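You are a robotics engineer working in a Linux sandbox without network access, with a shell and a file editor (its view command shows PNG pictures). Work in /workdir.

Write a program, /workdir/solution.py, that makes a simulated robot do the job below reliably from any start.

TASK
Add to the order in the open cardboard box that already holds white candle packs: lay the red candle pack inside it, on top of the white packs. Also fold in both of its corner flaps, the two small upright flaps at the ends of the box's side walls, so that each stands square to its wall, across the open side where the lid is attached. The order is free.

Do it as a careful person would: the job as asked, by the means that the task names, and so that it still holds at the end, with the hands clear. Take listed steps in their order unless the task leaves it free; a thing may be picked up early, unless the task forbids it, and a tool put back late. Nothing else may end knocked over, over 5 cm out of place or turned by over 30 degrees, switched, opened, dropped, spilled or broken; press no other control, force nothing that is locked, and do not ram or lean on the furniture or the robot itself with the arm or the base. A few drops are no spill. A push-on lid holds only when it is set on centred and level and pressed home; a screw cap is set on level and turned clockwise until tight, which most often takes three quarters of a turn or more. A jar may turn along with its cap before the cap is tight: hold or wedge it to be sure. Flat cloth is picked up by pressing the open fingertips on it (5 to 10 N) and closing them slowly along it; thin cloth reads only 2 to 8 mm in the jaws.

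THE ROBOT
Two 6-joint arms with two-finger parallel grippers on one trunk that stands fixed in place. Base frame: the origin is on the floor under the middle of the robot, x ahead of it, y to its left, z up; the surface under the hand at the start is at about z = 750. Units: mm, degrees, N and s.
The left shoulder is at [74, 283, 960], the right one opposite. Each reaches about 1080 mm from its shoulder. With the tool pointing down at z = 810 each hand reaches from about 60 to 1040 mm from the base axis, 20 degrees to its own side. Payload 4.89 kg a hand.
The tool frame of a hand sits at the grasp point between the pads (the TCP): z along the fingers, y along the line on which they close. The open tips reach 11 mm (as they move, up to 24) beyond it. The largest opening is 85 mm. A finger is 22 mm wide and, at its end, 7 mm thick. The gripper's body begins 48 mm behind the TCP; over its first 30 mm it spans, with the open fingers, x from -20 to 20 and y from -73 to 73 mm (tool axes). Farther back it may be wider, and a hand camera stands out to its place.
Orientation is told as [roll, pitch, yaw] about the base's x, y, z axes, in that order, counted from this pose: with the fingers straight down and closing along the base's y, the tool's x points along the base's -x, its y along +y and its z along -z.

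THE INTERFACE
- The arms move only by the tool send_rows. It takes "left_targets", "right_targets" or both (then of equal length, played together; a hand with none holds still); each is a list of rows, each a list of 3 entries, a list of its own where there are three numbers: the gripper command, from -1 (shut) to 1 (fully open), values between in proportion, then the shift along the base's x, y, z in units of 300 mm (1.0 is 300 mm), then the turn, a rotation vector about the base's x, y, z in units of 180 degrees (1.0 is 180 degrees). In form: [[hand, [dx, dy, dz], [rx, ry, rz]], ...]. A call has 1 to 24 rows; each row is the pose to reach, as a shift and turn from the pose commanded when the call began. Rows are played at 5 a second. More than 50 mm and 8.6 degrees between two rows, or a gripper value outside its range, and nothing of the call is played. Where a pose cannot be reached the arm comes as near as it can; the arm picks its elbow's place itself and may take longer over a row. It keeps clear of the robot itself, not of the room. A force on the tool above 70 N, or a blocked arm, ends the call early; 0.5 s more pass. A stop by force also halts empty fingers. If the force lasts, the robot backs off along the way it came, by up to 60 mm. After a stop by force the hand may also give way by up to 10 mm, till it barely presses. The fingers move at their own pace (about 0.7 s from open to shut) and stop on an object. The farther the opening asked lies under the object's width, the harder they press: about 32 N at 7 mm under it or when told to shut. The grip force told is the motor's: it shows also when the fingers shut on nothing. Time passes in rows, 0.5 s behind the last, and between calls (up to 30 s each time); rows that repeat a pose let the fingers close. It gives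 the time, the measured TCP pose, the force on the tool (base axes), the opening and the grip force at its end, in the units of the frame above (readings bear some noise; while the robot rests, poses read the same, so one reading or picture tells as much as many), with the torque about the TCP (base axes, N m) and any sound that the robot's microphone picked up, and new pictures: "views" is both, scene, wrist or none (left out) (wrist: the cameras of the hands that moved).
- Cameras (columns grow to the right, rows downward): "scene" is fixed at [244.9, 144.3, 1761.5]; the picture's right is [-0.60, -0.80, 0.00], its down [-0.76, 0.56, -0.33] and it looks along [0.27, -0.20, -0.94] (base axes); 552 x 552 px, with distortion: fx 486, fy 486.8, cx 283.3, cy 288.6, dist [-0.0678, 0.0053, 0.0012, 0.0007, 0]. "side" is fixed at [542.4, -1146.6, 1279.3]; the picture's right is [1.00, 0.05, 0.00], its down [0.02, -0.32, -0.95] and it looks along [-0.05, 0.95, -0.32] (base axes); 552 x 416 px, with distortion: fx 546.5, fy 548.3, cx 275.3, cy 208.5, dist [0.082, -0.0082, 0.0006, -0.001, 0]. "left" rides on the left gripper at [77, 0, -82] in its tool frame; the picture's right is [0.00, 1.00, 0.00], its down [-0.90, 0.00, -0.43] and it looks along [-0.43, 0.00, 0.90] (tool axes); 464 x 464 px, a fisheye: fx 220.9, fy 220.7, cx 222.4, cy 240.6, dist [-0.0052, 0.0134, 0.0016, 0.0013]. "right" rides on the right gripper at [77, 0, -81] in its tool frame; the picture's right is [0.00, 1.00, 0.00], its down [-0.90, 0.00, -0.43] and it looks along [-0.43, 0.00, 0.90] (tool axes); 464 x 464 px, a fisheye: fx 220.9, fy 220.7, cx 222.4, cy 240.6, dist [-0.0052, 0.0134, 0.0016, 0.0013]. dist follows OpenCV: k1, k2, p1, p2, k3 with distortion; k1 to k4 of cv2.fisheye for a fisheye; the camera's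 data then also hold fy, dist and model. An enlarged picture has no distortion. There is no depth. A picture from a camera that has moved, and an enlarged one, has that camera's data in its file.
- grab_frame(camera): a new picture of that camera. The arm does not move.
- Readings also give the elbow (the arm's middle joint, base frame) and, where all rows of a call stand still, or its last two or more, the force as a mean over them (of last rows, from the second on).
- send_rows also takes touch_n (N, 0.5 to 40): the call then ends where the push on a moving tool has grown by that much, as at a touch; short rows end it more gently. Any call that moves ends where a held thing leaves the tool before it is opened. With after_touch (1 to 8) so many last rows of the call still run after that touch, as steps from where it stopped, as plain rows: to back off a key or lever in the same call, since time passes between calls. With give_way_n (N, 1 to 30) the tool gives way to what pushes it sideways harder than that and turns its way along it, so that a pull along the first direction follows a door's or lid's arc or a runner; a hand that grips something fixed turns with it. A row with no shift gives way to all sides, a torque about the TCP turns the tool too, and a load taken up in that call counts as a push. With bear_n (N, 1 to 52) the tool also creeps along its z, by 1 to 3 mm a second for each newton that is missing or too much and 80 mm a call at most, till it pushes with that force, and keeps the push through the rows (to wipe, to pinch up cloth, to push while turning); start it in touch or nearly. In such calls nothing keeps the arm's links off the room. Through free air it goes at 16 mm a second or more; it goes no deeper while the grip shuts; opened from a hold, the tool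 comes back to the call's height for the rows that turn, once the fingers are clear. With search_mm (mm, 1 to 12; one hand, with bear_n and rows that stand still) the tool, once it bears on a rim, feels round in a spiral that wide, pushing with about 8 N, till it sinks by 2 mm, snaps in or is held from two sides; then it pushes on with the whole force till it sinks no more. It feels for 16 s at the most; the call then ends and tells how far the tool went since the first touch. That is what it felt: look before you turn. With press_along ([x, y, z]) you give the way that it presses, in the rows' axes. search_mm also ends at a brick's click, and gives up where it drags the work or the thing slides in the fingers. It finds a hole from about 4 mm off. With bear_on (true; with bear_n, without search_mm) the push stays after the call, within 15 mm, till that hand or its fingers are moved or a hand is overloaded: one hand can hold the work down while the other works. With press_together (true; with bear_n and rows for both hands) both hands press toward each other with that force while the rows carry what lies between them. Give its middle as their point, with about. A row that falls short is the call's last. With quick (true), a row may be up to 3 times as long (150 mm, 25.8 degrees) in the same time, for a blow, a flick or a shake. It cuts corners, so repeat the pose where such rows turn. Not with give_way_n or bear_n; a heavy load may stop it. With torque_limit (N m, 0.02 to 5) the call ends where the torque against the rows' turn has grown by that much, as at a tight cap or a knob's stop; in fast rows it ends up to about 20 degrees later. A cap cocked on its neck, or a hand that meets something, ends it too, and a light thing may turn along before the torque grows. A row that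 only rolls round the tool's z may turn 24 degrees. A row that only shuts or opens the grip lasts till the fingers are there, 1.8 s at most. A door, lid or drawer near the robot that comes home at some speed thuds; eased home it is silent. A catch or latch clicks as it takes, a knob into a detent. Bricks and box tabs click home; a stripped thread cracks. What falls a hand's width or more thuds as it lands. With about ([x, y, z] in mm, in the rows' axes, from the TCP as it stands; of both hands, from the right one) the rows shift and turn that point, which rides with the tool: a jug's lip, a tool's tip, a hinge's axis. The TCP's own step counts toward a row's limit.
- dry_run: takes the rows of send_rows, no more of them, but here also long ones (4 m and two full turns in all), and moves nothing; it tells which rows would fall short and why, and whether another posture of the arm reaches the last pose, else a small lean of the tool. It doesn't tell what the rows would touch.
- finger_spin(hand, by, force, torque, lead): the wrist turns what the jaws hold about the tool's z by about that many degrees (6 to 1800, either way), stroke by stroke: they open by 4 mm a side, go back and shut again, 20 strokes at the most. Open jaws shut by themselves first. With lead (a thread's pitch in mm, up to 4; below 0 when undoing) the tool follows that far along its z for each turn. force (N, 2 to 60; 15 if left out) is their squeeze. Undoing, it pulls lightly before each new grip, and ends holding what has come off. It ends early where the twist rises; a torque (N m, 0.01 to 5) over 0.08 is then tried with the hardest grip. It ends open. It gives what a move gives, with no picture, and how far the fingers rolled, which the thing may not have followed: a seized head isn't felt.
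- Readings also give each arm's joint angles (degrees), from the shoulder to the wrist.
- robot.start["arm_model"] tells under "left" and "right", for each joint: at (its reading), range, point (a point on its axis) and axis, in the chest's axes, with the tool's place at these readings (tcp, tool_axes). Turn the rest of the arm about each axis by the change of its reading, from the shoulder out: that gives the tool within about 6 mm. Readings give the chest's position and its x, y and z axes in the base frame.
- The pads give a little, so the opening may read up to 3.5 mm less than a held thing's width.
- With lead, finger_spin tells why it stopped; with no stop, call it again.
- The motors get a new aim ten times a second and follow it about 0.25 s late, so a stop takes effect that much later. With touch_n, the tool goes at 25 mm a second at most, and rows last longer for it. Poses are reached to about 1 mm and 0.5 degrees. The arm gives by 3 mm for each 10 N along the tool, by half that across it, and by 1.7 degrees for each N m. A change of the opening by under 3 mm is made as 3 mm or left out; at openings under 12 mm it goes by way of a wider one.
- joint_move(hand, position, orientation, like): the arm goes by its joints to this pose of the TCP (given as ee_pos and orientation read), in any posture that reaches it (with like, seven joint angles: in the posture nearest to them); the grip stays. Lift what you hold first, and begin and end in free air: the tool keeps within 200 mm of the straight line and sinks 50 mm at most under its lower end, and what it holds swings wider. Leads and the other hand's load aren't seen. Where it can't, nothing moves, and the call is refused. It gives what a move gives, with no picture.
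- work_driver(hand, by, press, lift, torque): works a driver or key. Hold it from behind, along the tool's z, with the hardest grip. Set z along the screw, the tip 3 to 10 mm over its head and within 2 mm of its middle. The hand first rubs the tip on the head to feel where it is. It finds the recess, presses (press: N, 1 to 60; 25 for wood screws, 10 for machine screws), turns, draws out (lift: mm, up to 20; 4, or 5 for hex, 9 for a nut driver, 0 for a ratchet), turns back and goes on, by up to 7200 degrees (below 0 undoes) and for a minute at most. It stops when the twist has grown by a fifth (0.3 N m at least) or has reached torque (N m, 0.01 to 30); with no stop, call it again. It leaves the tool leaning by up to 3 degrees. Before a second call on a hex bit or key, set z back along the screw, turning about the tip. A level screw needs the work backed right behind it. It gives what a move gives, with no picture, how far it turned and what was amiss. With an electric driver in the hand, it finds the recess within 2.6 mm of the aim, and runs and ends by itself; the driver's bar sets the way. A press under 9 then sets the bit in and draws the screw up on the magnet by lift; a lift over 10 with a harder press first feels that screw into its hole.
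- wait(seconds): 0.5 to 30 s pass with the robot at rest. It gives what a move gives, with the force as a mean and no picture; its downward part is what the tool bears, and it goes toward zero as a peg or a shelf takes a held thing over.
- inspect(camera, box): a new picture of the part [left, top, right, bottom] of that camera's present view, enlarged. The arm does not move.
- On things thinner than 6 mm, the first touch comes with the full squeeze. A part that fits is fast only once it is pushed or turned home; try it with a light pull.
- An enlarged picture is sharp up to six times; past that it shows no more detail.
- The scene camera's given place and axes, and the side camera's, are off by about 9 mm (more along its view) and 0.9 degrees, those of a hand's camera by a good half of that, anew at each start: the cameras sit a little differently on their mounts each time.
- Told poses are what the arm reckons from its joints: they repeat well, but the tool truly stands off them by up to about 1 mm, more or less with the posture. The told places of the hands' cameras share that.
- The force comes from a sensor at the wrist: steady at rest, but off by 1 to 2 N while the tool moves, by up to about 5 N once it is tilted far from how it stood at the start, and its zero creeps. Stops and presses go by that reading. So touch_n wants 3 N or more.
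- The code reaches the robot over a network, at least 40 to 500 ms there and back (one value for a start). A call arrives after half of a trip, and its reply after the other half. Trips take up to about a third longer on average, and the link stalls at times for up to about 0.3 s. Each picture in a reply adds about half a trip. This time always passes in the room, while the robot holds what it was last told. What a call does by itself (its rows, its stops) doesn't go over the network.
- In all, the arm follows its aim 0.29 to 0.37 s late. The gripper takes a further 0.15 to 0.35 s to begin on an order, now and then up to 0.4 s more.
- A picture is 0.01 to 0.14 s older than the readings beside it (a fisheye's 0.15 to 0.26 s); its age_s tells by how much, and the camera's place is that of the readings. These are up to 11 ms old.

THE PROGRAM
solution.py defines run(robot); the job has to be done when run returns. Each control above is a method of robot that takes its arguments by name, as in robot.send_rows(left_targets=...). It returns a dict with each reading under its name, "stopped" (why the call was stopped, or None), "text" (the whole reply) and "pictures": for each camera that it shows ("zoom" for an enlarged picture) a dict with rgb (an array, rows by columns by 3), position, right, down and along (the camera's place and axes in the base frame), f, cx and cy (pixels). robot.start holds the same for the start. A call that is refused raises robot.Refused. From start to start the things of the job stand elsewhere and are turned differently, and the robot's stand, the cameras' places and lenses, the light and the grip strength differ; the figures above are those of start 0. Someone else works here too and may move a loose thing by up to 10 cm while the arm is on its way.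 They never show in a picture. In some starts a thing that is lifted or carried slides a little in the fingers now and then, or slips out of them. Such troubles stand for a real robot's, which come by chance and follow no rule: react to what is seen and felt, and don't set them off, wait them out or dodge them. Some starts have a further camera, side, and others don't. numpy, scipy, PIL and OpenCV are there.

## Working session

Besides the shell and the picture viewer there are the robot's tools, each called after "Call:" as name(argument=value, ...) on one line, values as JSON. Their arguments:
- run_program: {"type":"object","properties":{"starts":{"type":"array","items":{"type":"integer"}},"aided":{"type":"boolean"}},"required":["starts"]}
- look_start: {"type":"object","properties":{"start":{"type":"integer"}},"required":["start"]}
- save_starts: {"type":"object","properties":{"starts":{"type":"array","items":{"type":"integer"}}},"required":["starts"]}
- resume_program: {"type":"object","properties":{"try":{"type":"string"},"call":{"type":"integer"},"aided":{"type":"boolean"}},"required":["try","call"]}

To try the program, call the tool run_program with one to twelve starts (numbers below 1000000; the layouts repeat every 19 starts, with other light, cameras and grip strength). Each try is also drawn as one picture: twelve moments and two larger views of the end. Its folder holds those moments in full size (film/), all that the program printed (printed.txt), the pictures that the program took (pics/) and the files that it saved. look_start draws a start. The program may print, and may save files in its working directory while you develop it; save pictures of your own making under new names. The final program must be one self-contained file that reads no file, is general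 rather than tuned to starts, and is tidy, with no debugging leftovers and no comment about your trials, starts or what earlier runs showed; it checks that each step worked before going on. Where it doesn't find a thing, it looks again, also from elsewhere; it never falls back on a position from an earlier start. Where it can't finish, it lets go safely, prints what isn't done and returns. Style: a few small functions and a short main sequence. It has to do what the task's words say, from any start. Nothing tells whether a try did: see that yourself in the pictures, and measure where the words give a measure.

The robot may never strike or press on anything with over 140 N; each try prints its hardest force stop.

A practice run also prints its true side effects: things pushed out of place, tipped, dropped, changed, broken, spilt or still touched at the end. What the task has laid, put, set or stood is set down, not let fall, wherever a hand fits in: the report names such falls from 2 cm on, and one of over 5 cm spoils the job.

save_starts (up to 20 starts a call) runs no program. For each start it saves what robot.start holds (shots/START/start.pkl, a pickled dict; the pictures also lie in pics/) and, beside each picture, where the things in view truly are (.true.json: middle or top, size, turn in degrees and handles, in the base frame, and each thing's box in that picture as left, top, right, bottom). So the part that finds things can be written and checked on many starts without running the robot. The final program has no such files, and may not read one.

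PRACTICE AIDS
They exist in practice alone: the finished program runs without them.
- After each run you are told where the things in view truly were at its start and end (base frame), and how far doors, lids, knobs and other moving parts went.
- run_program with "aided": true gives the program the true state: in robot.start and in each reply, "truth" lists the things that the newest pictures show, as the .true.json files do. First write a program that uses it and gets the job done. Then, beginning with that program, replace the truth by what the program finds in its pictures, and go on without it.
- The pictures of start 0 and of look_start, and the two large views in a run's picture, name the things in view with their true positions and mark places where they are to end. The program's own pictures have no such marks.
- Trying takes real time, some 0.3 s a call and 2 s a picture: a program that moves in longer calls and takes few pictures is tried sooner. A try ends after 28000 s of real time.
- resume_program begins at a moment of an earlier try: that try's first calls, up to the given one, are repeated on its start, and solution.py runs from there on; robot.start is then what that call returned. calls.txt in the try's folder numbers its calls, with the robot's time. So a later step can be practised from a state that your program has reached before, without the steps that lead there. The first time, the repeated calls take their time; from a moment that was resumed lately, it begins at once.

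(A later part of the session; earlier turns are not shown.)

Call:
run_program(starts=[1017,1018,1019,1020,1021,1022,1023,1024,1025,1037])

```text
start 1017: the program ran to its end; ended at 118 s after 81 calls; force stops 0; side effects: none; picture: runs/019_start1017/film.png
truly, at the start (base frame, mm): candle pack middle [580.0, -131.0, 758.0], turned -154.0 degrees; inside of the open box top [747.0, 129.0, 752.0], turned 7.0 degrees; open box right corner flap middle [812.0, 243.0, 786.0], turned to 42.0 degrees (shut 90.0, open 0.0); open box left corner flap middle [649.0, 226.0, 786.0], turned to 30.0 degrees (shut 90.0, open 0.0); open box left side flap middle [587.0, 340.0, 755.0], turned to 7.0 degrees (shut 90.0, open 0.0); candle pack middle [450.0, 0.0, 758.0], turned -90.0 degrees; top blank left front corner flap middle [684.0, -255.0, 757.0], turned to 0.0 degrees (shut 90.0, open 0.0); third blank left front corner flap middle [680.0, -256.0, 755.0], turned to 0.0 degrees (shut 90.0, open 0.0); second blank left front corner flap middle [680.0, -253.0, 753.0], turned to 0.0 degrees (shut 90.0, open 0.0); bottom blank left front corner flap middle [676.0, -256.0, 751.0], turned to 0.0 degrees (shut 90.0, open 0.0); open box tuck flap middle [704.0, 470.0, 759.0], turned to 14.0 degrees (shut 90.0, open 0.0); candle pack middle [696.0, 84.0, 760.0], turned 9.0 degrees; open box lid middle [718.0, 360.0, 751.0], turned to -0.0 degrees (shut 90.0, open 0.0); open cardboard box middle [747.0, 126.0, 785.0], turned 7.0 degrees; candle pack middle [689.0, 165.0, 760.0], turned 7.0 degrees; open box back wall middle [732.0, 245.0, 751.0], turned to 0.0 degrees (shut 90.0, open 0.0)
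truly, at the end (base frame, mm): candle pack middle [747.0, 128.0, 777.0], turned 98.0 degrees; inside of the open box top [747.0, 129.0, 752.0], turned 7.0 degrees; open box right corner flap middle [804.0, 216.0, 786.0], turned to 90.0 degrees (shut 90.0, open 0.0); open box left corner flap middle [670.0, 199.0, 786.0], turned to 90.3 degrees (shut 90.0, open 0.0); open box left side flap middle [587.0, 340.0, 755.0], turned to 6.9 degrees (shut 90.0, open 0.0); open box tuck flap middle [704.0, 470.0, 759.0], turned to 14.2 degrees (shut 90.0, open 0.0); open box lid middle [718.0, 360.0, 751.0], turned to -0.0 degrees (shut 90.0, open 0.0); third blank locking flap middle [605.0, -395.0, 755.0], turned to -0.0 degrees (shut 90.0, open 0.0); top blank locking flap middle [607.0, -393.0, 757.0], turned to -0.0 degrees (shut 90.0, open 0.0); bottom blank locking flap middle [601.0, -395.0, 751.0], turned to -0.0 degrees (shut 90.0, open 0.0); candle pack middle [689.0, 161.0, 760.0], turned 8.0 degrees; second blank locking flap middle [603.0, -391.0, 753.0], turned to -0.0 degrees (shut 90.0, open 0.0); open box back wall middle [732.0, 245.0, 751.0], turned to 0.0 degrees (shut 90.0, open 0.0); second blank right front corner flap middle [680.0, -529.0, 753.0], turned to 0.0 degrees (shut 90.0, open 0.0); top blank right front corner flap middle [685.0, -531.0, 757.0], turned to -0.0 degrees (shut 90.0, open 0.0); top blank rim fold middle [643.0, -393.0, 757.0], turned to -0.0 degrees (shut 90.0, open 0.0)
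truly, parts that move: open box right corner flap turns from 90 (shut) to 0 (open) degrees: 42 at the start, 42 to 90 on the way, 90 at the end; open box left corner flap turns from 90 (shut) to 0 (open) degrees: 30 at the start, 30 to 90.3 on the way, 90.3 at the end; open box left side flap turns from 90 (shut) to 0 (open) degrees: 7 at the start, 6.9 to 7 on the way, 6.9 at the end; top blank left front corner flap turns from 90 (shut) to 0 (open) degrees: 0 at the start, 0 to 0 on the way, 0 at the end; third blank left front corner flap turns from 90 (shut) to 0 (open) degrees: 0 at the start, 0 to 0 on the way, 0 at the end; second blank left front corner flap turns from 90 (shut) to 0 (open) degrees: 0 at the start, 0 to 0 on the way, 0 at the end; bottom blank left front corner flap turns from 90 (shut) to 0 (open) degrees: 0 at the start, 0 to 0 on the way, 0 at the end; open box tuck flap turns from 90 (shut) to 0 (open) degrees: 14 at the start, 14 to 14.2 on the way, 14.2 at the end
The red pack lies on the white packs and both corner flaps stand square.

start 1018: the program ran to its end; ended at 120 s after 75 calls; force stops 0; side effects: none; picture: runs/019_start1018/film.png
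truly, at the start (base frame, mm): candle pack middle [675.0, -82.0, 758.0], turned 144.0 degrees; inside of the open box top [819.0, 117.0, 752.0], turned 0.0 degrees; open box right corner flap middle [898.0, 222.0, 786.0], turned to 42.0 degrees (shut 90.0, open 0.0); open box left corner flap middle [734.0, 226.0, 786.0], turned to 30.0 degrees (shut 90.0, open 0.0); open box left side flap middle [687.0, 346.0, 755.0], turned to 7.0 degrees (shut 90.0, open 0.0); candle pack middle [550.0, 50.0, 758.0], turned -90.0 degrees; open box lid middle [819.0, 349.0, 751.0], turned to -0.0 degrees (shut 90.0, open 0.0); open box tuck flap middle [819.0, 461.0, 759.0], turned to 14.0 degrees (shut 90.0, open 0.0); candle pack middle [766.0, 160.0, 760.0], turned 0.0 degrees; candle pack middle [763.0, 79.0, 760.0], turned 2.0 degrees; open box back wall middle [819.0, 234.0, 751.0], turned to 0.0 degrees (shut 90.0, open 0.0); third blank left front corner flap middle [780.0, -206.0, 755.0], turned to 0.0 degrees (shut 90.0, open 0.0); bottom blank left front corner flap middle [776.0, -206.0, 751.0], turned to 0.0 degrees (shut 90.0, open 0.0); top blank left front corner flap middle [784.0, -205.0, 757.0], turned to 0.0 degrees (shut 90.0, open 0.0); second blank left front corner flap middle [780.0, -203.0, 753.0], turned to 0.0 degrees (shut 90.0, open 0.0); open cardboard box middle [819.0, 114.0, 785.0], turned 0.0 degrees
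truly, at the end (base frame, mm): candle pack middle [820.0, 117.0, 777.0], turned 90.0 degrees; inside of the open box top [819.0, 117.0, 752.0], turned 0.0 degrees; open box right corner flap middle [887.0, 196.0, 786.0], turned to 90.4 degrees (shut 90.0, open 0.0); open box left corner flap middle [751.0, 196.0, 786.0], turned to 89.9 degrees (shut 90.0, open 0.0); open box left side flap middle [687.0, 346.0, 755.0], turned to 6.9 degrees (shut 90.0, open 0.0); open box lid middle [819.0, 349.0, 751.0], turned to -0.0 degrees (shut 90.0, open 0.0); open box tuck flap middle [819.0, 461.0, 759.0], turned to 14.2 degrees (shut 90.0, open 0.0); candle pack middle [766.0, 157.0, 760.0], turned 1.0 degrees; open box back wall middle [819.0, 234.0, 751.0], turned to 0.0 degrees (shut 90.0, open 0.0); candle pack middle [550.0, 50.0, 758.0], turned -90.0 degrees; candle pack middle [763.0, 79.0, 760.0], turned 2.0 degrees; candle pack middle [870.0, 157.0, 760.0], turned 0.0 degrees; open cardboard box middle [819.0, 114.0, 785.0], turned 0.0 degrees
truly, parts that move: open box right corner flap turns from 90 (shut) to 0 (open) degrees: 42 at the start, 42 to 90.4 on the way, 90.4 at the end; open box left corner flap turns from 90 (shut) to 0 (open) degrees: 30 at the start, 30 to 89.9 on the way, 89.9 at the end; open box left side flap turns from 90 (shut) to 0 (open) degrees: 7 at the start, 6.9 to 7 on the way, 6.9 at the end; open box lid turns from 90 (shut) to 0 (open) degrees: -0 at the start, -0 to -0 on the way, -0 at the end; open box tuck flap turns from 90 (shut) to 0 (open) degrees: 14 at the start, 14 to 14.2 on the way, 14.2 at the end; open box back wall turns from 90 (shut) to 0 (open) degrees: 0 at the start, 0 to 0 on the way, 0 at the end; third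 blank left front corner flap turns from 90 (shut) to 0 (open) degrees: 0 at the start, 0 to 0 on the way, 0 at the end; bottom blank left front corner flap turns from 90 (shut) to 0 (open) degrees: 0 at the start, 0 to 0 on the way, 0 at the end
The red pack lies on the white packs and both corner flaps stand square.

start 1019: the program ran to its end; ended at 142 s after 75 calls; force stops 0; side effects: none; picture: runs/019_start1019/film.png
truly, at the start (base frame, mm): candle pack middle [441.0, -98.0, 758.0], turned -130.0 degrees; inside of the open box top [814.0, 183.0, 752.0], turned 18.0 degrees; open box right corner flap middle [858.0, 307.0, 786.0], turned to 42.0 degrees (shut 90.0, open 0.0); open box left corner flap middle [700.0, 260.0, 786.0], turned to 30.0 degrees (shut 90.0, open 0.0); candle pack middle [550.0, 0.0, 758.0], turned -90.0 degrees; candle pack middle [773.0, 129.0, 760.0], turned 20.0 degrees; open box left side flap middle [619.0, 361.0, 755.0], turned to 7.0 degrees (shut 90.0, open 0.0); candle pack middle [751.0, 208.0, 760.0], turned 18.0 degrees; open cardboard box middle [815.0, 180.0, 785.0], turned 18.0 degrees; top blank left front corner flap middle [784.0, -255.0, 757.0], turned to 0.0 degrees (shut 90.0, open 0.0); third blank left front corner flap middle [780.0, -256.0, 755.0], turned to 0.0 degrees (shut 90.0, open 0.0); bottom blank left front corner flap middle [776.0, -256.0, 751.0], turned to 0.0 degrees (shut 90.0, open 0.0)
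truly, at the end (base frame, mm): candle pack middle [815.0, 181.0, 777.0], turned -72.0 degrees; inside of the open box top [814.0, 183.0, 752.0], turned 18.0 degrees; open box right corner flap middle [855.0, 278.0, 786.0], turned to 90.5 degrees (shut 90.0, open 0.0); open box left corner flap middle [726.0, 237.0, 786.0], turned to 89.8 degrees (shut 90.0, open 0.0); open box left side flap middle [619.0, 361.0, 755.0], turned to 6.8 degrees (shut 90.0, open 0.0)
truly, parts that move: open box right corner flap turns from 90 (shut) to 0 (open) degrees: 42 at the start, 42 to 90.5 on the way, 90.5 at the end; open box left corner flap turns from 90 (shut) to 0 (open) degrees: 30 at the start, 30 to 89.8 on the way, 89.8 at the end; open box left side flap turns from 90 (shut) to 0 (open) degrees: 7 at the start, 6.8 to 7 on the way, 6.8 at the end; top blank left front corner flap turns from 90 (shut) to 0 (open) degrees: 0 at the start, 0 to 0 on the way, 0 at the end; third blank left front corner flap turns from 90 (shut) to 0 (open) degrees: 0 at the start, 0 to 0 on the way, 0 at the end; bottom blank left front corner flap turns from 90 (shut) to 0 (open) degrees: 0 at the start, 0 to 0 on the way, 0 at the end; open box back wall turns from 90 (shut) to 0 (open) degrees: 0 at the start, 0 to 0 on the way, 0 at the end; open box lid turns from 90 (shut) to 0 (open) degrees: -0 at the start, -0 to -0 on the way, -0 at the end
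The red pack lies on the white packs and both corner flaps stand square.

start 1020: the program ran to its end; ended at 158 s after 104 calls; force stops 0; side effects: none; picture: runs/019_start1020/film.png
truly, at the start (base frame, mm): candle pack middle [697.0, -77.0, 758.0], turned -146.0 degrees; inside of the open box top [784.0, 111.0, 752.0], turned 9.0 degrees; open box right corner flap middle [846.0, 227.0, 786.0], turned to 42.0 degrees (shut 90.0, open 0.0); open box left corner flap middle [683.0, 205.0, 786.0], turned to 30.0 degrees (shut 90.0, open 0.0); open box left side flap middle [618.0, 317.0, 755.0], turned to 7.0 degrees (shut 90.0, open 0.0); open box tuck flap middle [730.0, 451.0, 759.0], turned to 14.0 degrees (shut 90.0, open 0.0); candle pack middle [500.0, 0.0, 758.0], turned -90.0 degrees; open box lid middle [747.0, 341.0, 751.0], turned to -0.0 degrees (shut 90.0, open 0.0); third blank left front corner flap middle [730.0, -256.0, 755.0], turned to 0.0 degrees (shut 90.0, open 0.0); top blank left front corner flap middle [734.0, -255.0, 757.0], turned to 0.0 degrees (shut 90.0, open 0.0); bottom blank left front corner flap middle [726.0, -256.0, 751.0], turned to 0.0 degrees (shut 90.0, open 0.0); second blank left front corner flap middle [730.0, -253.0, 753.0], turned to 0.0 degrees (shut 90.0, open 0.0); top blank locking flap middle [657.0, -393.0, 757.0], turned to -0.0 degrees (shut 90.0, open 0.0); open box back wall middle [765.0, 227.0, 751.0], turned to 0.0 degrees (shut 90.0, open 0.0); second blank locking flap middle [653.0, -391.0, 753.0], turned to -0.0 degrees (shut 90.0, open 0.0); third blank locking flap middle [655.0, -395.0, 755.0], turned to -0.0 degrees (shut 90.0, open 0.0)
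truly, at the end (base frame, mm): candle pack middle [785.0, 109.0, 777.0], turned -81.0 degrees; inside of the open box top [784.0, 111.0, 752.0], turned 9.0 degrees; open box right corner flap middle [838.0, 199.0, 786.0], turned to 90.9 degrees (shut 90.0, open 0.0); open box left corner flap middle [704.0, 178.0, 786.0], turned to 90.2 degrees (shut 90.0, open 0.0); open box left side flap middle [618.0, 317.0, 755.0], turned to 6.9 degrees (shut 90.0, open 0.0); open box tuck flap middle [730.0, 451.0, 759.0], turned to 14.2 degrees (shut 90.0, open 0.0); open box lid middle [747.0, 341.0, 751.0], turned to -0.0 degrees (shut 90.0, open 0.0); open box back wall middle [765.0, 227.0, 751.0], turned to 0.0 degrees (shut 90.0, open 0.0); open box right side flap middle [877.0, 358.0, 758.0], turned to 12.9 degrees (shut 90.0, open 0.0); candle pack middle [725.0, 142.0, 760.0], turned 10.0 degrees
truly, parts that move: open box right corner flap turns from 90 (shut) to 0 (open) degrees: 42 at the start, 42 to 91 on the way, 90.9 at the end; open box left corner flap turns from 90 (shut) to 0 (open) degrees: 30 at the start, 30 to 90.2 on the way, 90.2 at the end; open box left side flap turns from 90 (shut) to 0 (open) degrees: 7 at the start, 6.9 to 7 on the way, 6.9 at the end; open box tuck flap turns from 90 (shut) to 0 (open) degrees: 14 at the start, 14 to 14.2 on the way, 14.2 at the end; open box lid turns from 90 (shut) to 0 (open) degrees: -0 at the start, -0 to -0 on the way, -0 at the end; third blank left front corner flap turns from 90 (shut) to 0 (open) degrees: 0 at the start, 0 to 0 on the way, 0 at the end; top blank left front corner flap turns from 90 (shut) to 0 (open) degrees: 0 at the start, 0 to 0 on the way, 0 at the end; bottom blank left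 front corner flap turns from 90 (shut) to 0 (open) degrees: 0 at the start, 0 to 0 on the way, 0 at the end
The red pack lies on the white packs and both corner flaps stand square.

start 1021: the program ran to its end; ended at 120 s after 75 calls; force stops 0; side effects: none; picture: runs/019_start1021/film.png
truly, at the start (base frame, mm): candle pack middle [364.0, -131.0, 758.0], turned -49.0 degrees; inside of the open box top [719.0, 67.0, 752.0], turned 0.0 degrees; open box right corner flap middle [798.0, 172.0, 786.0], turned to 42.0 degrees (shut 90.0, open 0.0); open box left corner flap middle [634.0, 176.0, 786.0], turned to 30.0 degrees (shut 90.0, open 0.0); open box left side flap middle [587.0, 296.0, 755.0], turned to 7.0 degrees (shut 90.0, open 0.0); open box tuck flap middle [719.0, 411.0, 759.0], turned to 14.0 degrees (shut 90.0, open 0.0); open box lid middle [719.0, 299.0, 751.0], turned to -0.0 degrees (shut 90.0, open 0.0); candle pack middle [663.0, 29.0, 760.0], turned 2.0 degrees; open cardboard box middle [719.0, 64.0, 785.0], turned 0.0 degrees; top blank left front corner flap middle [684.0, -255.0, 757.0], turned to 0.0 degrees (shut 90.0, open 0.0); candle pack middle [450.0, 0.0, 758.0], turned -90.0 degrees; third blank left front corner flap middle [680.0, -256.0, 755.0], turned to 0.0 degrees (shut 90.0, open 0.0); second blank left front corner flap middle [680.0, -253.0, 753.0], turned to 0.0 degrees (shut 90.0, open 0.0); bottom blank left front corner flap middle [676.0, -256.0, 751.0], turned to 0.0 degrees (shut 90.0, open 0.0); candle pack middle [761.0, 29.0, 760.0], turned 0.0 degrees; open box back wall middle [719.0, 184.0, 751.0], turned to 0.0 degrees (shut 90.0, open 0.0)
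truly, at the end (base frame, mm): candle pack middle [720.0, 66.0, 777.0], turned -90.0 degrees; inside of the open box top [719.0, 67.0, 752.0], turned 0.0 degrees; open box right corner flap middle [787.0, 146.0, 786.0], turned to 89.7 degrees (shut 90.0, open 0.0); open box left corner flap middle [651.0, 146.0, 786.0], turned to 89.5 degrees (shut 90.0, open 0.0); open box left side flap middle [587.0, 296.0, 755.0], turned to 6.9 degrees (shut 90.0, open 0.0); open box tuck flap middle [719.0, 411.0, 759.0], turned to 14.2 degrees (shut 90.0, open 0.0); open box lid middle [719.0, 299.0, 751.0], turned to -0.0 degrees (shut 90.0, open 0.0); open box back wall middle [719.0, 184.0, 751.0], turned to 0.0 degrees (shut 90.0, open 0.0); candle pack middle [666.0, 107.0, 760.0], turned 1.0 degrees; open box right side flap middle [850.0, 296.0, 758.0], turned to 12.9 degrees (shut 90.0, open 0.0); candle pack middle [770.0, 107.0, 760.0], turned 0.0 degrees; third blank locking flap middle [605.0, -395.0, 755.0], turned to -0.0 degrees (shut 90.0, open 0.0); top blank locking flap middle [607.0, -393.0, 757.0], turned to -0.0 degrees (shut 90.0, open 0.0); bottom blank locking flap middle [601.0, -395.0, 751.0], turned to -0.0 degrees (shut 90.0, open 0.0); second blank locking flap middle [603.0, -391.0, 753.0], turned to -0.0 degrees (shut 90.0, open 0.0); candle pack middle [663.0, 29.0, 760.0], turned 2.0 degrees
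truly, parts that move: open box right corner flap turns from 90 (shut) to 0 (open) degrees: 42 at the start, 42 to 89.7 on the way, 89.7 at the end; open box left corner flap turns from 90 (shut) to 0 (open) degrees: 30 at the start, 30 to 89.5 on the way, 89.5 at the end; open box left side flap turns from 90 (shut) to 0 (open) degrees: 7 at the start, 6.9 to 7 on the way, 6.9 at the end; open box tuck flap turns from 90 (shut) to 0 (open) degrees: 14 at the start, 14 to 14.2 on the way, 14.2 at the end; open box lid turns from 90 (shut) to 0 (open) degrees: -0 at the start, -0 to -0 on the way, -0 at the end; top blank left front corner flap turns from 90 (shut) to 0 (open) degrees: 0 at the start, 0 to 0 on the way, 0 at the end; third blank left front corner flap turns from 90 (shut) to 0 (open) degrees: 0 at the start, 0 to 0 on the way, 0 at the end; second blank left front corner flap turns from 90 (shut) to 0 (open) degrees: 0 at the start, 0 to 0 on the way, 0 at the end
The red pack lies on the white packs and both corner flaps stand square.

start 1022: the program ran to its end; ended at 111 s after 75 calls; force stops 0; side effects: none; picture: runs/019_start1022/film.png
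truly, at the start (base frame, mm): candle pack middle [634.0, -89.0, 758.0], turned 125.0 degrees; inside of the open box top [823.0, 156.0, 752.0], turned -3.0 degrees; open box right corner flap middle [907.0, 257.0, 786.0], turned to 42.0 degrees (shut 90.0, open 0.0); open box left corner flap middle [743.0, 269.0, 786.0], turned to 30.0 degrees (shut 90.0, open 0.0); candle pack middle [500.0, 50.0, 758.0], turned -90.0 degrees; third blank left front corner flap middle [730.0, -206.0, 755.0], turned to 0.0 degrees (shut 90.0, open 0.0); top blank left front corner flap middle [734.0, -205.0, 757.0], turned to 0.0 degrees (shut 90.0, open 0.0); bottom blank left front corner flap middle [726.0, -206.0, 751.0], turned to 0.0 degrees (shut 90.0, open 0.0); second blank left front corner flap middle [730.0, -203.0, 753.0], turned to 0.0 degrees (shut 90.0, open 0.0); top blank locking flap middle [657.0, -343.0, 757.0], turned to -0.0 degrees (shut 90.0, open 0.0); second blank locking flap middle [653.0, -341.0, 753.0], turned to -0.0 degrees (shut 90.0, open 0.0); open box left side flap middle [702.0, 391.0, 755.0], turned to 7.0 degrees (shut 90.0, open 0.0); third blank locking flap middle [655.0, -345.0, 755.0], turned to -0.0 degrees (shut 90.0, open 0.0); bottom blank locking flap middle [651.0, -345.0, 751.0], turned to -0.0 degrees (shut 90.0, open 0.0); top blank rim fold middle [693.0, -343.0, 757.0], turned to -0.0 degrees (shut 90.0, open 0.0); bottom blank rim fold middle [687.0, -344.0, 751.0], turned to -0.0 degrees (shut 90.0, open 0.0)
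truly, at the end (base frame, mm): candle pack middle [825.0, 156.0, 777.0], turned 88.0 degrees; inside of the open box top [823.0, 156.0, 752.0], turned -3.0 degrees; open box right corner flap middle [895.0, 232.0, 786.0], turned to 89.1 degrees (shut 90.0, open 0.0); open box left corner flap middle [759.0, 238.0, 786.0], turned to 89.3 degrees (shut 90.0, open 0.0); open box left side flap middle [702.0, 391.0, 755.0], turned to 6.9 degrees (shut 90.0, open 0.0); open box tuck flap middle [839.0, 500.0, 759.0], turned to 14.2 degrees (shut 90.0, open 0.0)
truly, parts that move: open box right corner flap turns from 90 (shut) to 0 (open) degrees: 42 at the start, 42 to 89.1 on the way, 89.1 at the end; open box left corner flap turns from 90 (shut) to 0 (open) degrees: 30 at the start, 30 to 89.3 on the way, 89.3 at the end; third blank left front corner flap turns from 90 (shut) to 0 (open) degrees: 0 at the start, 0 to 0 on the way, 0 at the end; top blank left front corner flap turns from 90 (shut) to 0 (open) degrees: 0 at the start, 0 to 0 on the way, 0 at the end; bottom blank left front corner flap turns from 90 (shut) to 0 (open) degrees: 0 at the start, 0 to 0 on the way, 0 at the end; second blank left front corner flap turns from 90 (shut) to 0 (open) degrees: 0 at the start, 0 to 0 on the way, 0 at the end; top blank locking flap turns from 90 (shut) to 0 (open) degrees: -0 at the start, -0 to -0 on the way, -0 at the end; second blank locking flap turns from 90 (shut) to 0 (open) degrees: -0 at the start, -0 to -0 on the way, -0 at the end
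The red pack lies on the white packs and both corner flaps stand square.

start 1023: the program ran to its end; ended at 110 s after 75 calls; force stops 0; side effects: none; picture: runs/019_start1023/film.png
truly, at the start (base frame, mm): candle pack middle [458.0, -260.0, 758.0], turned -148.0 degrees; inside of the open box top [819.0, 67.0, 752.0], turned 0.0 degrees; open box right corner flap middle [898.0, 172.0, 786.0], turned to 42.0 degrees (shut 90.0, open 0.0); open box left corner flap middle [734.0, 176.0, 786.0], turned to 30.0 degrees (shut 90.0, open 0.0); candle pack middle [550.0, 0.0, 758.0], turned -90.0 degrees; top blank left front corner flap middle [784.0, -255.0, 757.0], turned to 0.0 degrees (shut 90.0, open 0.0); third blank left front corner flap middle [780.0, -256.0, 755.0], turned to 0.0 degrees (shut 90.0, open 0.0); open box left side flap middle [687.0, 296.0, 755.0], turned to 7.0 degrees (shut 90.0, open 0.0); second blank left front corner flap middle [780.0, -253.0, 753.0], turned to 0.0 degrees (shut 90.0, open 0.0); bottom blank left front corner flap middle [776.0, -256.0, 751.0], turned to 0.0 degrees (shut 90.0, open 0.0); candle pack middle [763.0, 29.0, 760.0], turned 2.0 degrees; open cardboard box middle [819.0, 64.0, 785.0], turned 0.0 degrees; top blank locking flap middle [707.0, -393.0, 757.0], turned to -0.0 degrees (shut 90.0, open 0.0); second blank locking flap middle [703.0, -391.0, 753.0], turned to -0.0 degrees (shut 90.0, open 0.0); third blank locking flap middle [705.0, -395.0, 755.0], turned to -0.0 degrees (shut 90.0, open 0.0); bottom blank locking flap middle [701.0, -395.0, 751.0], turned to -0.0 degrees (shut 90.0, open 0.0)
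truly, at the end (base frame, mm): candle pack middle [819.0, 65.0, 777.0], turned -90.0 degrees; inside of the open box top [819.0, 67.0, 752.0], turned 0.0 degrees; open box right corner flap middle [887.0, 145.0, 786.0], turned to 90.8 degrees (shut 90.0, open 0.0); open box left corner flap middle [751.0, 146.0, 786.0], turned to 89.9 degrees (shut 90.0, open 0.0); open box left side flap middle [687.0, 296.0, 755.0], turned to 6.9 degrees (shut 90.0, open 0.0); open box tuck flap middle [819.0, 411.0, 759.0], turned to 14.2 degrees (shut 90.0, open 0.0); open box lid middle [819.0, 299.0, 751.0], turned to -0.0 degrees (shut 90.0, open 0.0); open box back wall middle [819.0, 184.0, 751.0], turned to 0.0 degrees (shut 90.0, open 0.0)
truly, parts that move: open box right corner flap turns from 90 (shut) to 0 (open) degrees: 42 at the start, 42 to 90.8 on the way, 90.8 at the end; open box left corner flap turns from 90 (shut) to 0 (open) degrees: 30 at the start, 30 to 89.9 on the way, 89.9 at the end; top blank left front corner flap turns from 90 (shut) to 0 (open) degrees: 0 at the start, 0 to 0 on the way, 0 at the end; third blank left front corner flap turns from 90 (shut) to 0 (open) degrees: 0 at the start, 0 to 0 on the way, 0 at the end; open box left side flap turns from 90 (shut) to 0 (open) degrees: 7 at the start, 6.9 to 7 on the way, 6.9 at the end; second blank left front corner flap turns from 90 (shut) to 0 (open) degrees: 0 at the start, 0 to 0 on the way, 0 at the end; bottom blank left front corner flap turns from 90 (shut) to 0 (open) degrees: 0 at the start, 0 to 0 on the way, 0 at the end; top blank locking flap turns from 90 (shut) to 0 (open) degrees: -0 at the start, -0 to -0 on the way, -0 at the end
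The red pack lies on the white packs and both corner flaps stand square.

start 1024: the program ran to its end; ended at 128 s after 91 calls; force stops 0; side effects: none; picture: runs/019_start1024/film.png
truly, at the start (base frame, mm): candle pack middle [436.0, -313.0, 758.0], turned 32.0 degrees; inside of the open box top [719.0, 67.0, 752.0], turned 0.0 degrees; open box right corner flap middle [798.0, 172.0, 786.0], turned to 42.0 degrees (shut 90.0, open 0.0); open box left corner flap middle [634.0, 176.0, 786.0], turned to 30.0 degrees (shut 90.0, open 0.0); open box tuck flap middle [719.0, 411.0, 759.0], turned to 14.0 degrees (shut 90.0, open 0.0); open box lid middle [719.0, 300.0, 751.0], turned to -0.0 degrees (shut 90.0, open 0.0); open box left side flap middle [587.0, 297.0, 755.0], turned to 7.0 degrees (shut 90.0, open 0.0); open box right side flap middle [850.0, 297.0, 758.0], turned to 13.0 degrees (shut 90.0, open 0.0); open box back wall middle [719.0, 184.0, 751.0], turned to 0.0 degrees (shut 90.0, open 0.0); top blank left front corner flap middle [684.0, -255.0, 757.0], turned to 0.0 degrees (shut 90.0, open 0.0); third blank left front corner flap middle [680.0, -256.0, 755.0], turned to 0.0 degrees (shut 90.0, open 0.0); second blank left front corner flap middle [680.0, -253.0, 753.0], turned to 0.0 degrees (shut 90.0, open 0.0); bottom blank left front corner flap middle [676.0, -256.0, 751.0], turned to 0.0 degrees (shut 90.0, open 0.0); candle pack middle [450.0, 0.0, 758.0], turned -90.0 degrees; candle pack middle [666.0, 110.0, 760.0], turned 0.0 degrees; candle pack middle [770.0, 107.0, 760.0], turned 0.0 degrees
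truly, at the end (base frame, mm): candle pack middle [720.0, 68.0, 777.0], turned 90.0 degrees; inside of the open box top [719.0, 67.0, 752.0], turned 0.0 degrees; open box right corner flap middle [787.0, 146.0, 786.0], turned to 89.9 degrees (shut 90.0, open 0.0); open box left corner flap middle [651.0, 147.0, 786.0], turned to 88.8 degrees (shut 90.0, open 0.0); open box tuck flap middle [719.0, 411.0, 759.0], turned to 14.2 degrees (shut 90.0, open 0.0); open box lid middle [719.0, 300.0, 751.0], turned to -0.0 degrees (shut 90.0, open 0.0); open box left side flap middle [587.0, 297.0, 755.0], turned to 6.9 degrees (shut 90.0, open 0.0); open box right side flap middle [850.0, 297.0, 758.0], turned to 12.9 degrees (shut 90.0, open 0.0); open box back wall middle [719.0, 184.0, 751.0], turned to 0.0 degrees (shut 90.0, open 0.0); candle pack middle [666.0, 108.0, 760.0], turned 1.0 degrees; candle pack middle [770.0, 107.0, 760.0], turned 0.0 degrees; third blank locking flap middle [605.0, -395.0, 755.0], turned to -0.0 degrees (shut 90.0, open 0.0); top blank locking flap middle [607.0, -393.0, 757.0], turned to -0.0 degrees (shut 90.0, open 0.0); bottom blank locking flap middle [601.0, -395.0, 751.0], turned to -0.0 degrees (shut 90.0, open 0.0); open cardboard box middle [719.0, 64.0, 785.0], turned 0.0 degrees; second blank locking flap middle [603.0, -391.0, 753.0], turned to -0.0 degrees (shut 90.0, open 0.0)
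truly, parts that move: open box right corner flap turns from 90 (shut) to 0 (open) degrees: 42 at the start, 42 to 89.9 on the way, 89.9 at the end; open box left corner flap turns from 90 (shut) to 0 (open) degrees: 30 at the start, 30 to 88.8 on the way, 88.8 at the end; open box tuck flap turns from 90 (shut) to 0 (open) degrees: 14 at the start, 14 to 14.2 on the way, 14.2 at the end; open box lid turns from 90 (shut) to 0 (open) degrees: -0 at the start, -0 to -0 on the way, -0 at the end; open box left side flap turns from 90 (shut) to 0 (open) degrees: 7 at the start, 6.9 to 7 on the way, 6.9 at the end; open box right side flap turns from 90 (shut) to 0 (open) degrees: 13 at the start, 12.9 to 13 on the way, 12.9 at the end; open box back wall turns from 90 (shut) to 0 (open) degrees: 0 at the start, 0 to 0 on the way, 0 at the end; top blank left front corner flap turns from 90 (shut) to 0 (open) degrees: 0 at the start, 0 to 0 on the way, 0 at the end
The red pack lies on the white packs and both corner flaps stand square.

start 1025: the program ran to its end; ended at 123 s after 75 calls; force stops 0; side effects: none; picture: runs/019_start1025/film.png
truly, at the start (base frame, mm): candle pack middle [422.0, -167.0, 758.0], turned -62.0 degrees; inside of the open box top [836.0, 185.0, 752.0], turned 3.0 degrees; open box right corner flap middle [910.0, 293.0, 786.0], turned to 42.0 degrees (shut 90.0, open 0.0); open box left corner flap middle [746.0, 290.0, 786.0], turned to 30.0 degrees (shut 90.0, open 0.0); candle pack middle [550.0, 50.0, 758.0], turned -90.0 degrees; open box left side flap middle [693.0, 408.0, 755.0], turned to 7.0 degrees (shut 90.0, open 0.0); open box tuck flap middle [819.0, 529.0, 759.0], turned to 14.0 degrees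 (shut 90.0, open 0.0); open box lid middle [825.0, 417.0, 751.0], turned to -0.0 degrees (shut 90.0, open 0.0); top blank left front corner flap middle [784.0, -205.0, 757.0], turned to 0.0 degrees (shut 90.0, open 0.0); third blank left front corner flap middle [780.0, -206.0, 755.0], turned to 0.0 degrees (shut 90.0, open 0.0); second blank left front corner flap middle [780.0, -203.0, 753.0], turned to 0.0 degrees (shut 90.0, open 0.0); bottom blank left front corner flap middle [776.0, -206.0, 751.0], turned to 0.0 degrees (shut 90.0, open 0.0); candle pack middle [782.0, 144.0, 760.0], turned 5.0 degrees
truly, at the end (base frame, mm): candle pack middle [837.0, 184.0, 777.0], turned -87.0 degrees; inside of the open box top [836.0, 185.0, 752.0], turned 3.0 degrees; open box right corner flap middle [900.0, 267.0, 786.0], turned to 90.0 degrees (shut 90.0, open 0.0); open box left corner flap middle [764.0, 260.0, 786.0], turned to 90.0 degrees (shut 90.0, open 0.0); open box left side flap middle [693.0, 408.0, 755.0], turned to 6.9 degrees (shut 90.0, open 0.0); open box tuck flap middle [819.0, 528.0, 759.0], turned to 14.2 degrees (shut 90.0, open 0.0); open box lid middle [825.0, 417.0, 751.0], turned to -0.0 degrees (shut 90.0, open 0.0)
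truly, parts that move: open box right corner flap turns from 90 (shut) to 0 (open) degrees: 42 at the start, 42 to 90 on the way, 90 at the end; open box left corner flap turns from 90 (shut) to 0 (open) degrees: 30 at the start, 30 to 90 on the way, 90 at the end; open box left side flap turns from 90 (shut) to 0 (open) degrees: 7 at the start, 6.9 to 7 on the way, 6.9 at the end; open box tuck flap turns from 90 (shut) to 0 (open) degrees: 14 at the start, 14 to 14.2 on the way, 14.2 at the end; open box lid turns from 90 (shut) to 0 (open) degrees: -0 at the start, -0 to -0 on the way, -0 at the end; top blank left front corner flap turns from 90 (shut) to 0 (open) degrees: 0 at the start, 0 to 0 on the way, 0 at the end; third blank left front corner flap turns from 90 (shut) to 0 (open) degrees: 0 at the start, 0 to 0 on the way, 0 at the end; second blank left front corner flap turns from 90 (shut) to 0 (open) degrees: 0 at the start, 0 to 0 on the way, 0 at the end
The red pack lies on the white packs and both corner flaps stand square.

start 1037: the program ran to its end; ended at 114 s after 91 calls; force stops 0; side effects: none; picture: runs/019_start1037/film.png
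truly, at the start (base frame, mm): candle pack middle [675.0, -82.0, 758.0], turned 144.0 degrees; inside of the open box top [819.0, 117.0, 752.0], turned 0.0 degrees; open box right corner flap middle [898.0, 222.0, 786.0], turned to 42.0 degrees (shut 90.0, open 0.0); open box left corner flap middle [734.0, 226.0, 786.0], turned to 30.0 degrees (shut 90.0, open 0.0); open box left side flap middle [687.0, 346.0, 755.0], turned to 7.0 degrees (shut 90.0, open 0.0); open box tuck flap middle [819.0, 461.0, 759.0], turned to 14.0 degrees (shut 90.0, open 0.0); open box lid middle [819.0, 349.0, 751.0], turned to -0.0 degrees (shut 90.0, open 0.0); open box back wall middle [819.0, 234.0, 751.0], turned to 0.0 degrees (shut 90.0, open 0.0); candle pack middle [550.0, 50.0, 758.0], turned -90.0 degrees; candle pack middle [766.0, 160.0, 760.0], turned 0.0 degrees; third blank left front corner flap middle [780.0, -206.0, 755.0], turned to 0.0 degrees (shut 90.0, open 0.0); bottom blank left front corner flap middle [776.0, -206.0, 751.0], turned to 0.0 degrees (shut 90.0, open 0.0); top blank left front corner flap middle [784.0, -205.0, 757.0], turned to 0.0 degrees (shut 90.0, open 0.0); top blank locking flap middle [707.0, -343.0, 757.0], turned to -0.0 degrees (shut 90.0, open 0.0); second blank left front corner flap middle [780.0, -203.0, 753.0], turned to 0.0 degrees (shut 90.0, open 0.0); second blank locking flap middle [703.0, -341.0, 753.0], turned to -0.0 degrees (shut 90.0, open 0.0)
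truly, at the end (base frame, mm): candle pack middle [820.0, 116.0, 777.0], turned 90.0 degrees; inside of the open box top [819.0, 117.0, 752.0], turned 0.0 degrees; open box right corner flap middle [887.0, 196.0, 786.0], turned to 89.6 degrees (shut 90.0, open 0.0); open box left corner flap middle [751.0, 196.0, 786.0], turned to 89.8 degrees (shut 90.0, open 0.0); open box left side flap middle [687.0, 346.0, 755.0], turned to 6.9 degrees (shut 90.0, open 0.0); open box tuck flap middle [819.0, 461.0, 759.0], turned to 14.2 degrees (shut 90.0, open 0.0); open box lid middle [819.0, 349.0, 751.0], turned to -0.0 degrees (shut 90.0, open 0.0); open box back wall middle [819.0, 234.0, 751.0], turned to 0.0 degrees (shut 90.0, open 0.0); candle pack middle [766.0, 157.0, 760.0], turned 1.0 degrees; open box right side flap middle [950.0, 346.0, 758.0], turned to 12.9 degrees (shut 90.0, open 0.0); candle pack middle [870.0, 157.0, 760.0], turned 0.0 degrees; candle pack middle [763.0, 79.0, 760.0], turned 2.0 degrees
truly, parts that move: open box right corner flap turns from 90 (shut) to 0 (open) degrees: 42 at the start, 42 to 89.6 on the way, 89.6 at the end; open box left corner flap turns from 90 (shut) to 0 (open) degrees: 30 at the start, 30 to 89.8 on the way, 89.8 at the end; open box left side flap turns from 90 (shut) to 0 (open) degrees: 7 at the start, 6.9 to 7 on the way, 6.9 at the end; open box tuck flap turns from 90 (shut) to 0 (open) degrees: 14 at the start, 14 to 14.2 on the way, 14.2 at the end; open box lid turns from 90 (shut) to 0 (open) degrees: -0 at the start, -0 to -0 on the way, -0 at the end; open box back wall turns from 90 (shut) to 0 (open) degrees: 0 at the start, 0 to 0 on the way, 0 at the end; third blank left front corner flap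 turns from 90 (shut) to 0 (open) degrees: 0 at the start, 0 to 0 on the way, 0 at the end; bottom blank left front corner flap turns from 90 (shut) to 0 (open) degrees: 0 at the start, 0 to 0 on the way, 0 at the end
The red pack lies on the white packs and both corner flaps stand square.
```

```bash
cd /workdir && ls runs/019_start1020; head -c 600 runs/019_start1020/calls.txt; echo; for s in 018_start1009 018_start1010 019_start1017 019_start1020 019_start1024 019_start1037 018_start1007 018_start1008; do echo "== $s"; awk '{print $0}' runs/$s/calls.txt | sed -E 's/ +/ /g' | cut -c1-60 | sed -n '18,62p' | awk '{printf "%s | ", $0}' | cut -c1-200; echo; grep -ciE "left the tool" runs/$s/calls.txt; done; md5sum solution.py dev/final.py
```

```text
calls.txt
film
film.png
pics
printed.txt
solution.py
1 3.0 s send_rows
2 4.3 s wait
3 4.7 s grab_frame
4 9.1 s send_rows
5 10.3 s wait
6 10.7 s grab_frame
7 12.6 s send_rows
8 13.9 s wait
9 14.3 s grab_frame
10 17.1 s send_rows
11 18.4 s wait
12 18.8 s grab_frame
13 22.2 s send_rows
14 23.6 s wait
15 23.9 s grab_frame
16 27.4 s send_rows
17 28.7 s wait
18 29.0 s grab_frame
19 31.2 s send_rows
20 32.5 s wait
21 32.9 s grab_frame
22 33.4 s dry_run
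23 33.7 s dry_run
24 34.0 s dry_run
25 34.4 s dry_run
26 34.7 s dry_run
27 35.0 s dry_run
28 35.4 s dry_run
29 35.7 s dry_run
30 36.8 s send_rows
31 40.3 s send_rows
32 41.6 s wait
33 41.9 s grab_frame
3
== 018_start1009
18 28.9 s grab_frame | 19 32.3 s send_rows | 20 33.6 s wait | 21 33.9 s grab_frame | 22 34.4 s dry_run | 23 34.7 s dry_run | 24 35.0 s dry_run | 25 35.3 s dry_run | 26 35.6 s dry_run | 27 35.9 s dry_r

0
== 018_start1010
18 25.0 s grab_frame | 19 28.4 s send_rows | 20 29.6 s wait | 21 29.7 s grab_frame | 22 29.9 s dry_run | 23 30.0 s dry_run | 24 30.1 s dry_run | 25 30.2 s dry_run | 26 30.4 s dry_run | 27 30.5 s dry_r

0
== 019_start1017
18 25.6 s send_rows | 19 26.8 s wait | 20 26.9 s grab_frame | 21 30.1 s send_rows | 22 31.2 s wait | 23 31.3 s grab_frame | 24 36.2 s send_rows | 25 37.6 s send_rows | 26 38.7 s wait | 27 39.0 s grab_

0
== 019_start1020
18 29.0 s grab_frame | 19 31.2 s send_rows | 20 32.5 s wait | 21 32.9 s grab_frame | 22 33.4 s dry_run | 23 33.7 s dry_run | 24 34.0 s dry_run | 25 34.4 s dry_run | 26 34.7 s dry_run | 27 35.0 s dry_r

0
== 019_start1024
18 28.3 s grab_frame | 19 32.5 s send_rows | 20 33.8 s wait | 21 34.0 s grab_frame | 22 34.4 s dry_run | 23 34.6 s dry_run | 24 34.9 s dry_run | 25 35.1 s dry_run | 26 35.3 s dry_run | 27 35.5 s dry_r

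0
== 019_start1037
18 24.1 s grab_frame | 19 28.2 s send_rows | 20 29.2 s wait | 21 29.3 s grab_frame | 22 29.5 s dry_run | 23 29.5 s dry_run | 24 29.6 s dry_run | 25 29.7 s dry_run | 26 29.7 s dry_run | 27 29.8 s dry_r

0
== 018_start1007
18 24.7 s grab_frame | 19 29.5 s send_rows | 20 30.5 s send_rows | 21 31.6 s wait | 22 31.7 s grab_frame | 23 31.8 s dry_run | 24 31.9 s dry_run | 25 32.0 s dry_run | 26 32.1 s dry_run | 27 32.2 s dry

0
== 018_start1008
18 29.7 s grab_frame | 19 33.9 s send_rows | 20 35.3 s wait | 21 35.6 s grab_frame | 22 36.2 s dry_run | 23 36.6 s dry_run | 24 37.0 s dry_run | 25 37.4 s dry_run | 26 37.8 s dry_run | 27 38.1 s dry_r

0
7e168b7e1ca2b2b7b08bcba3722f7732  solution.py
7e168b7e1ca2b2b7b08bcba3722f7732  dev/final.py
```

```bash
cd /workdir && md5sum solution.py dev/final.py && ls runs | tail -25 && for s in 018_start1009 018_start1010 019_start1020 019_start1024 019_start1037 018_start1017 018_start1007; do d=$(ls -d runs/*start${s##*start} | tail -1); echo "== $d"; ls $d; cat $d/printed.txt; done
```

```text
7e168b7e1ca2b2b7b08bcba3722f7732  solution.py
7e168b7e1ca2b2b7b08bcba3722f7732  dev/final.py
016_start411
016_start413
017_start423
017_start434
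017_start436
018_start1007
018_start1008
018_start1009
018_start1010
018_start1011
018_start1012
018_start1013
018_start1014
018_start1015
018_start1016
019_start1017
019_start1018
019_start1019
019_start1020
019_start1021
019_start1022
019_start1023
019_start1024
019_start1025
019_start1037
== runs/018_start1009
calls.txt
film
film.png
pics
printed.txt
solution.py
The red pack lies on the white packs and both corner flaps stand square.
== runs/018_start1010
calls.txt
film
film.png
pics
printed.txt
solution.py
The red pack lies on the white packs and both corner flaps stand square.
== runs/019_start1020
calls.txt
film
film.png
pics
printed.txt
solution.py
The red pack lies on the white packs and both corner flaps stand square.
== runs/019_start1024
calls.txt
film
film.png
pics
printed.txt
solution.py
The red pack lies on the white packs and both corner flaps stand square.
== runs/019_start1037
calls.txt
film
film.png
pics
printed.txt
solution.py
The red pack lies on the white packs and both corner flaps stand square.
== runs/019_start1017
calls.txt
film
film.png
pics
printed.txt
solution.py
The red pack lies on the white packs and both corner flaps stand square.
== runs/018_start1007
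calls.txt
film
film.png
pics
printed.txt
solution.py
The red pack lies on the white packs and both corner flaps stand square.
```

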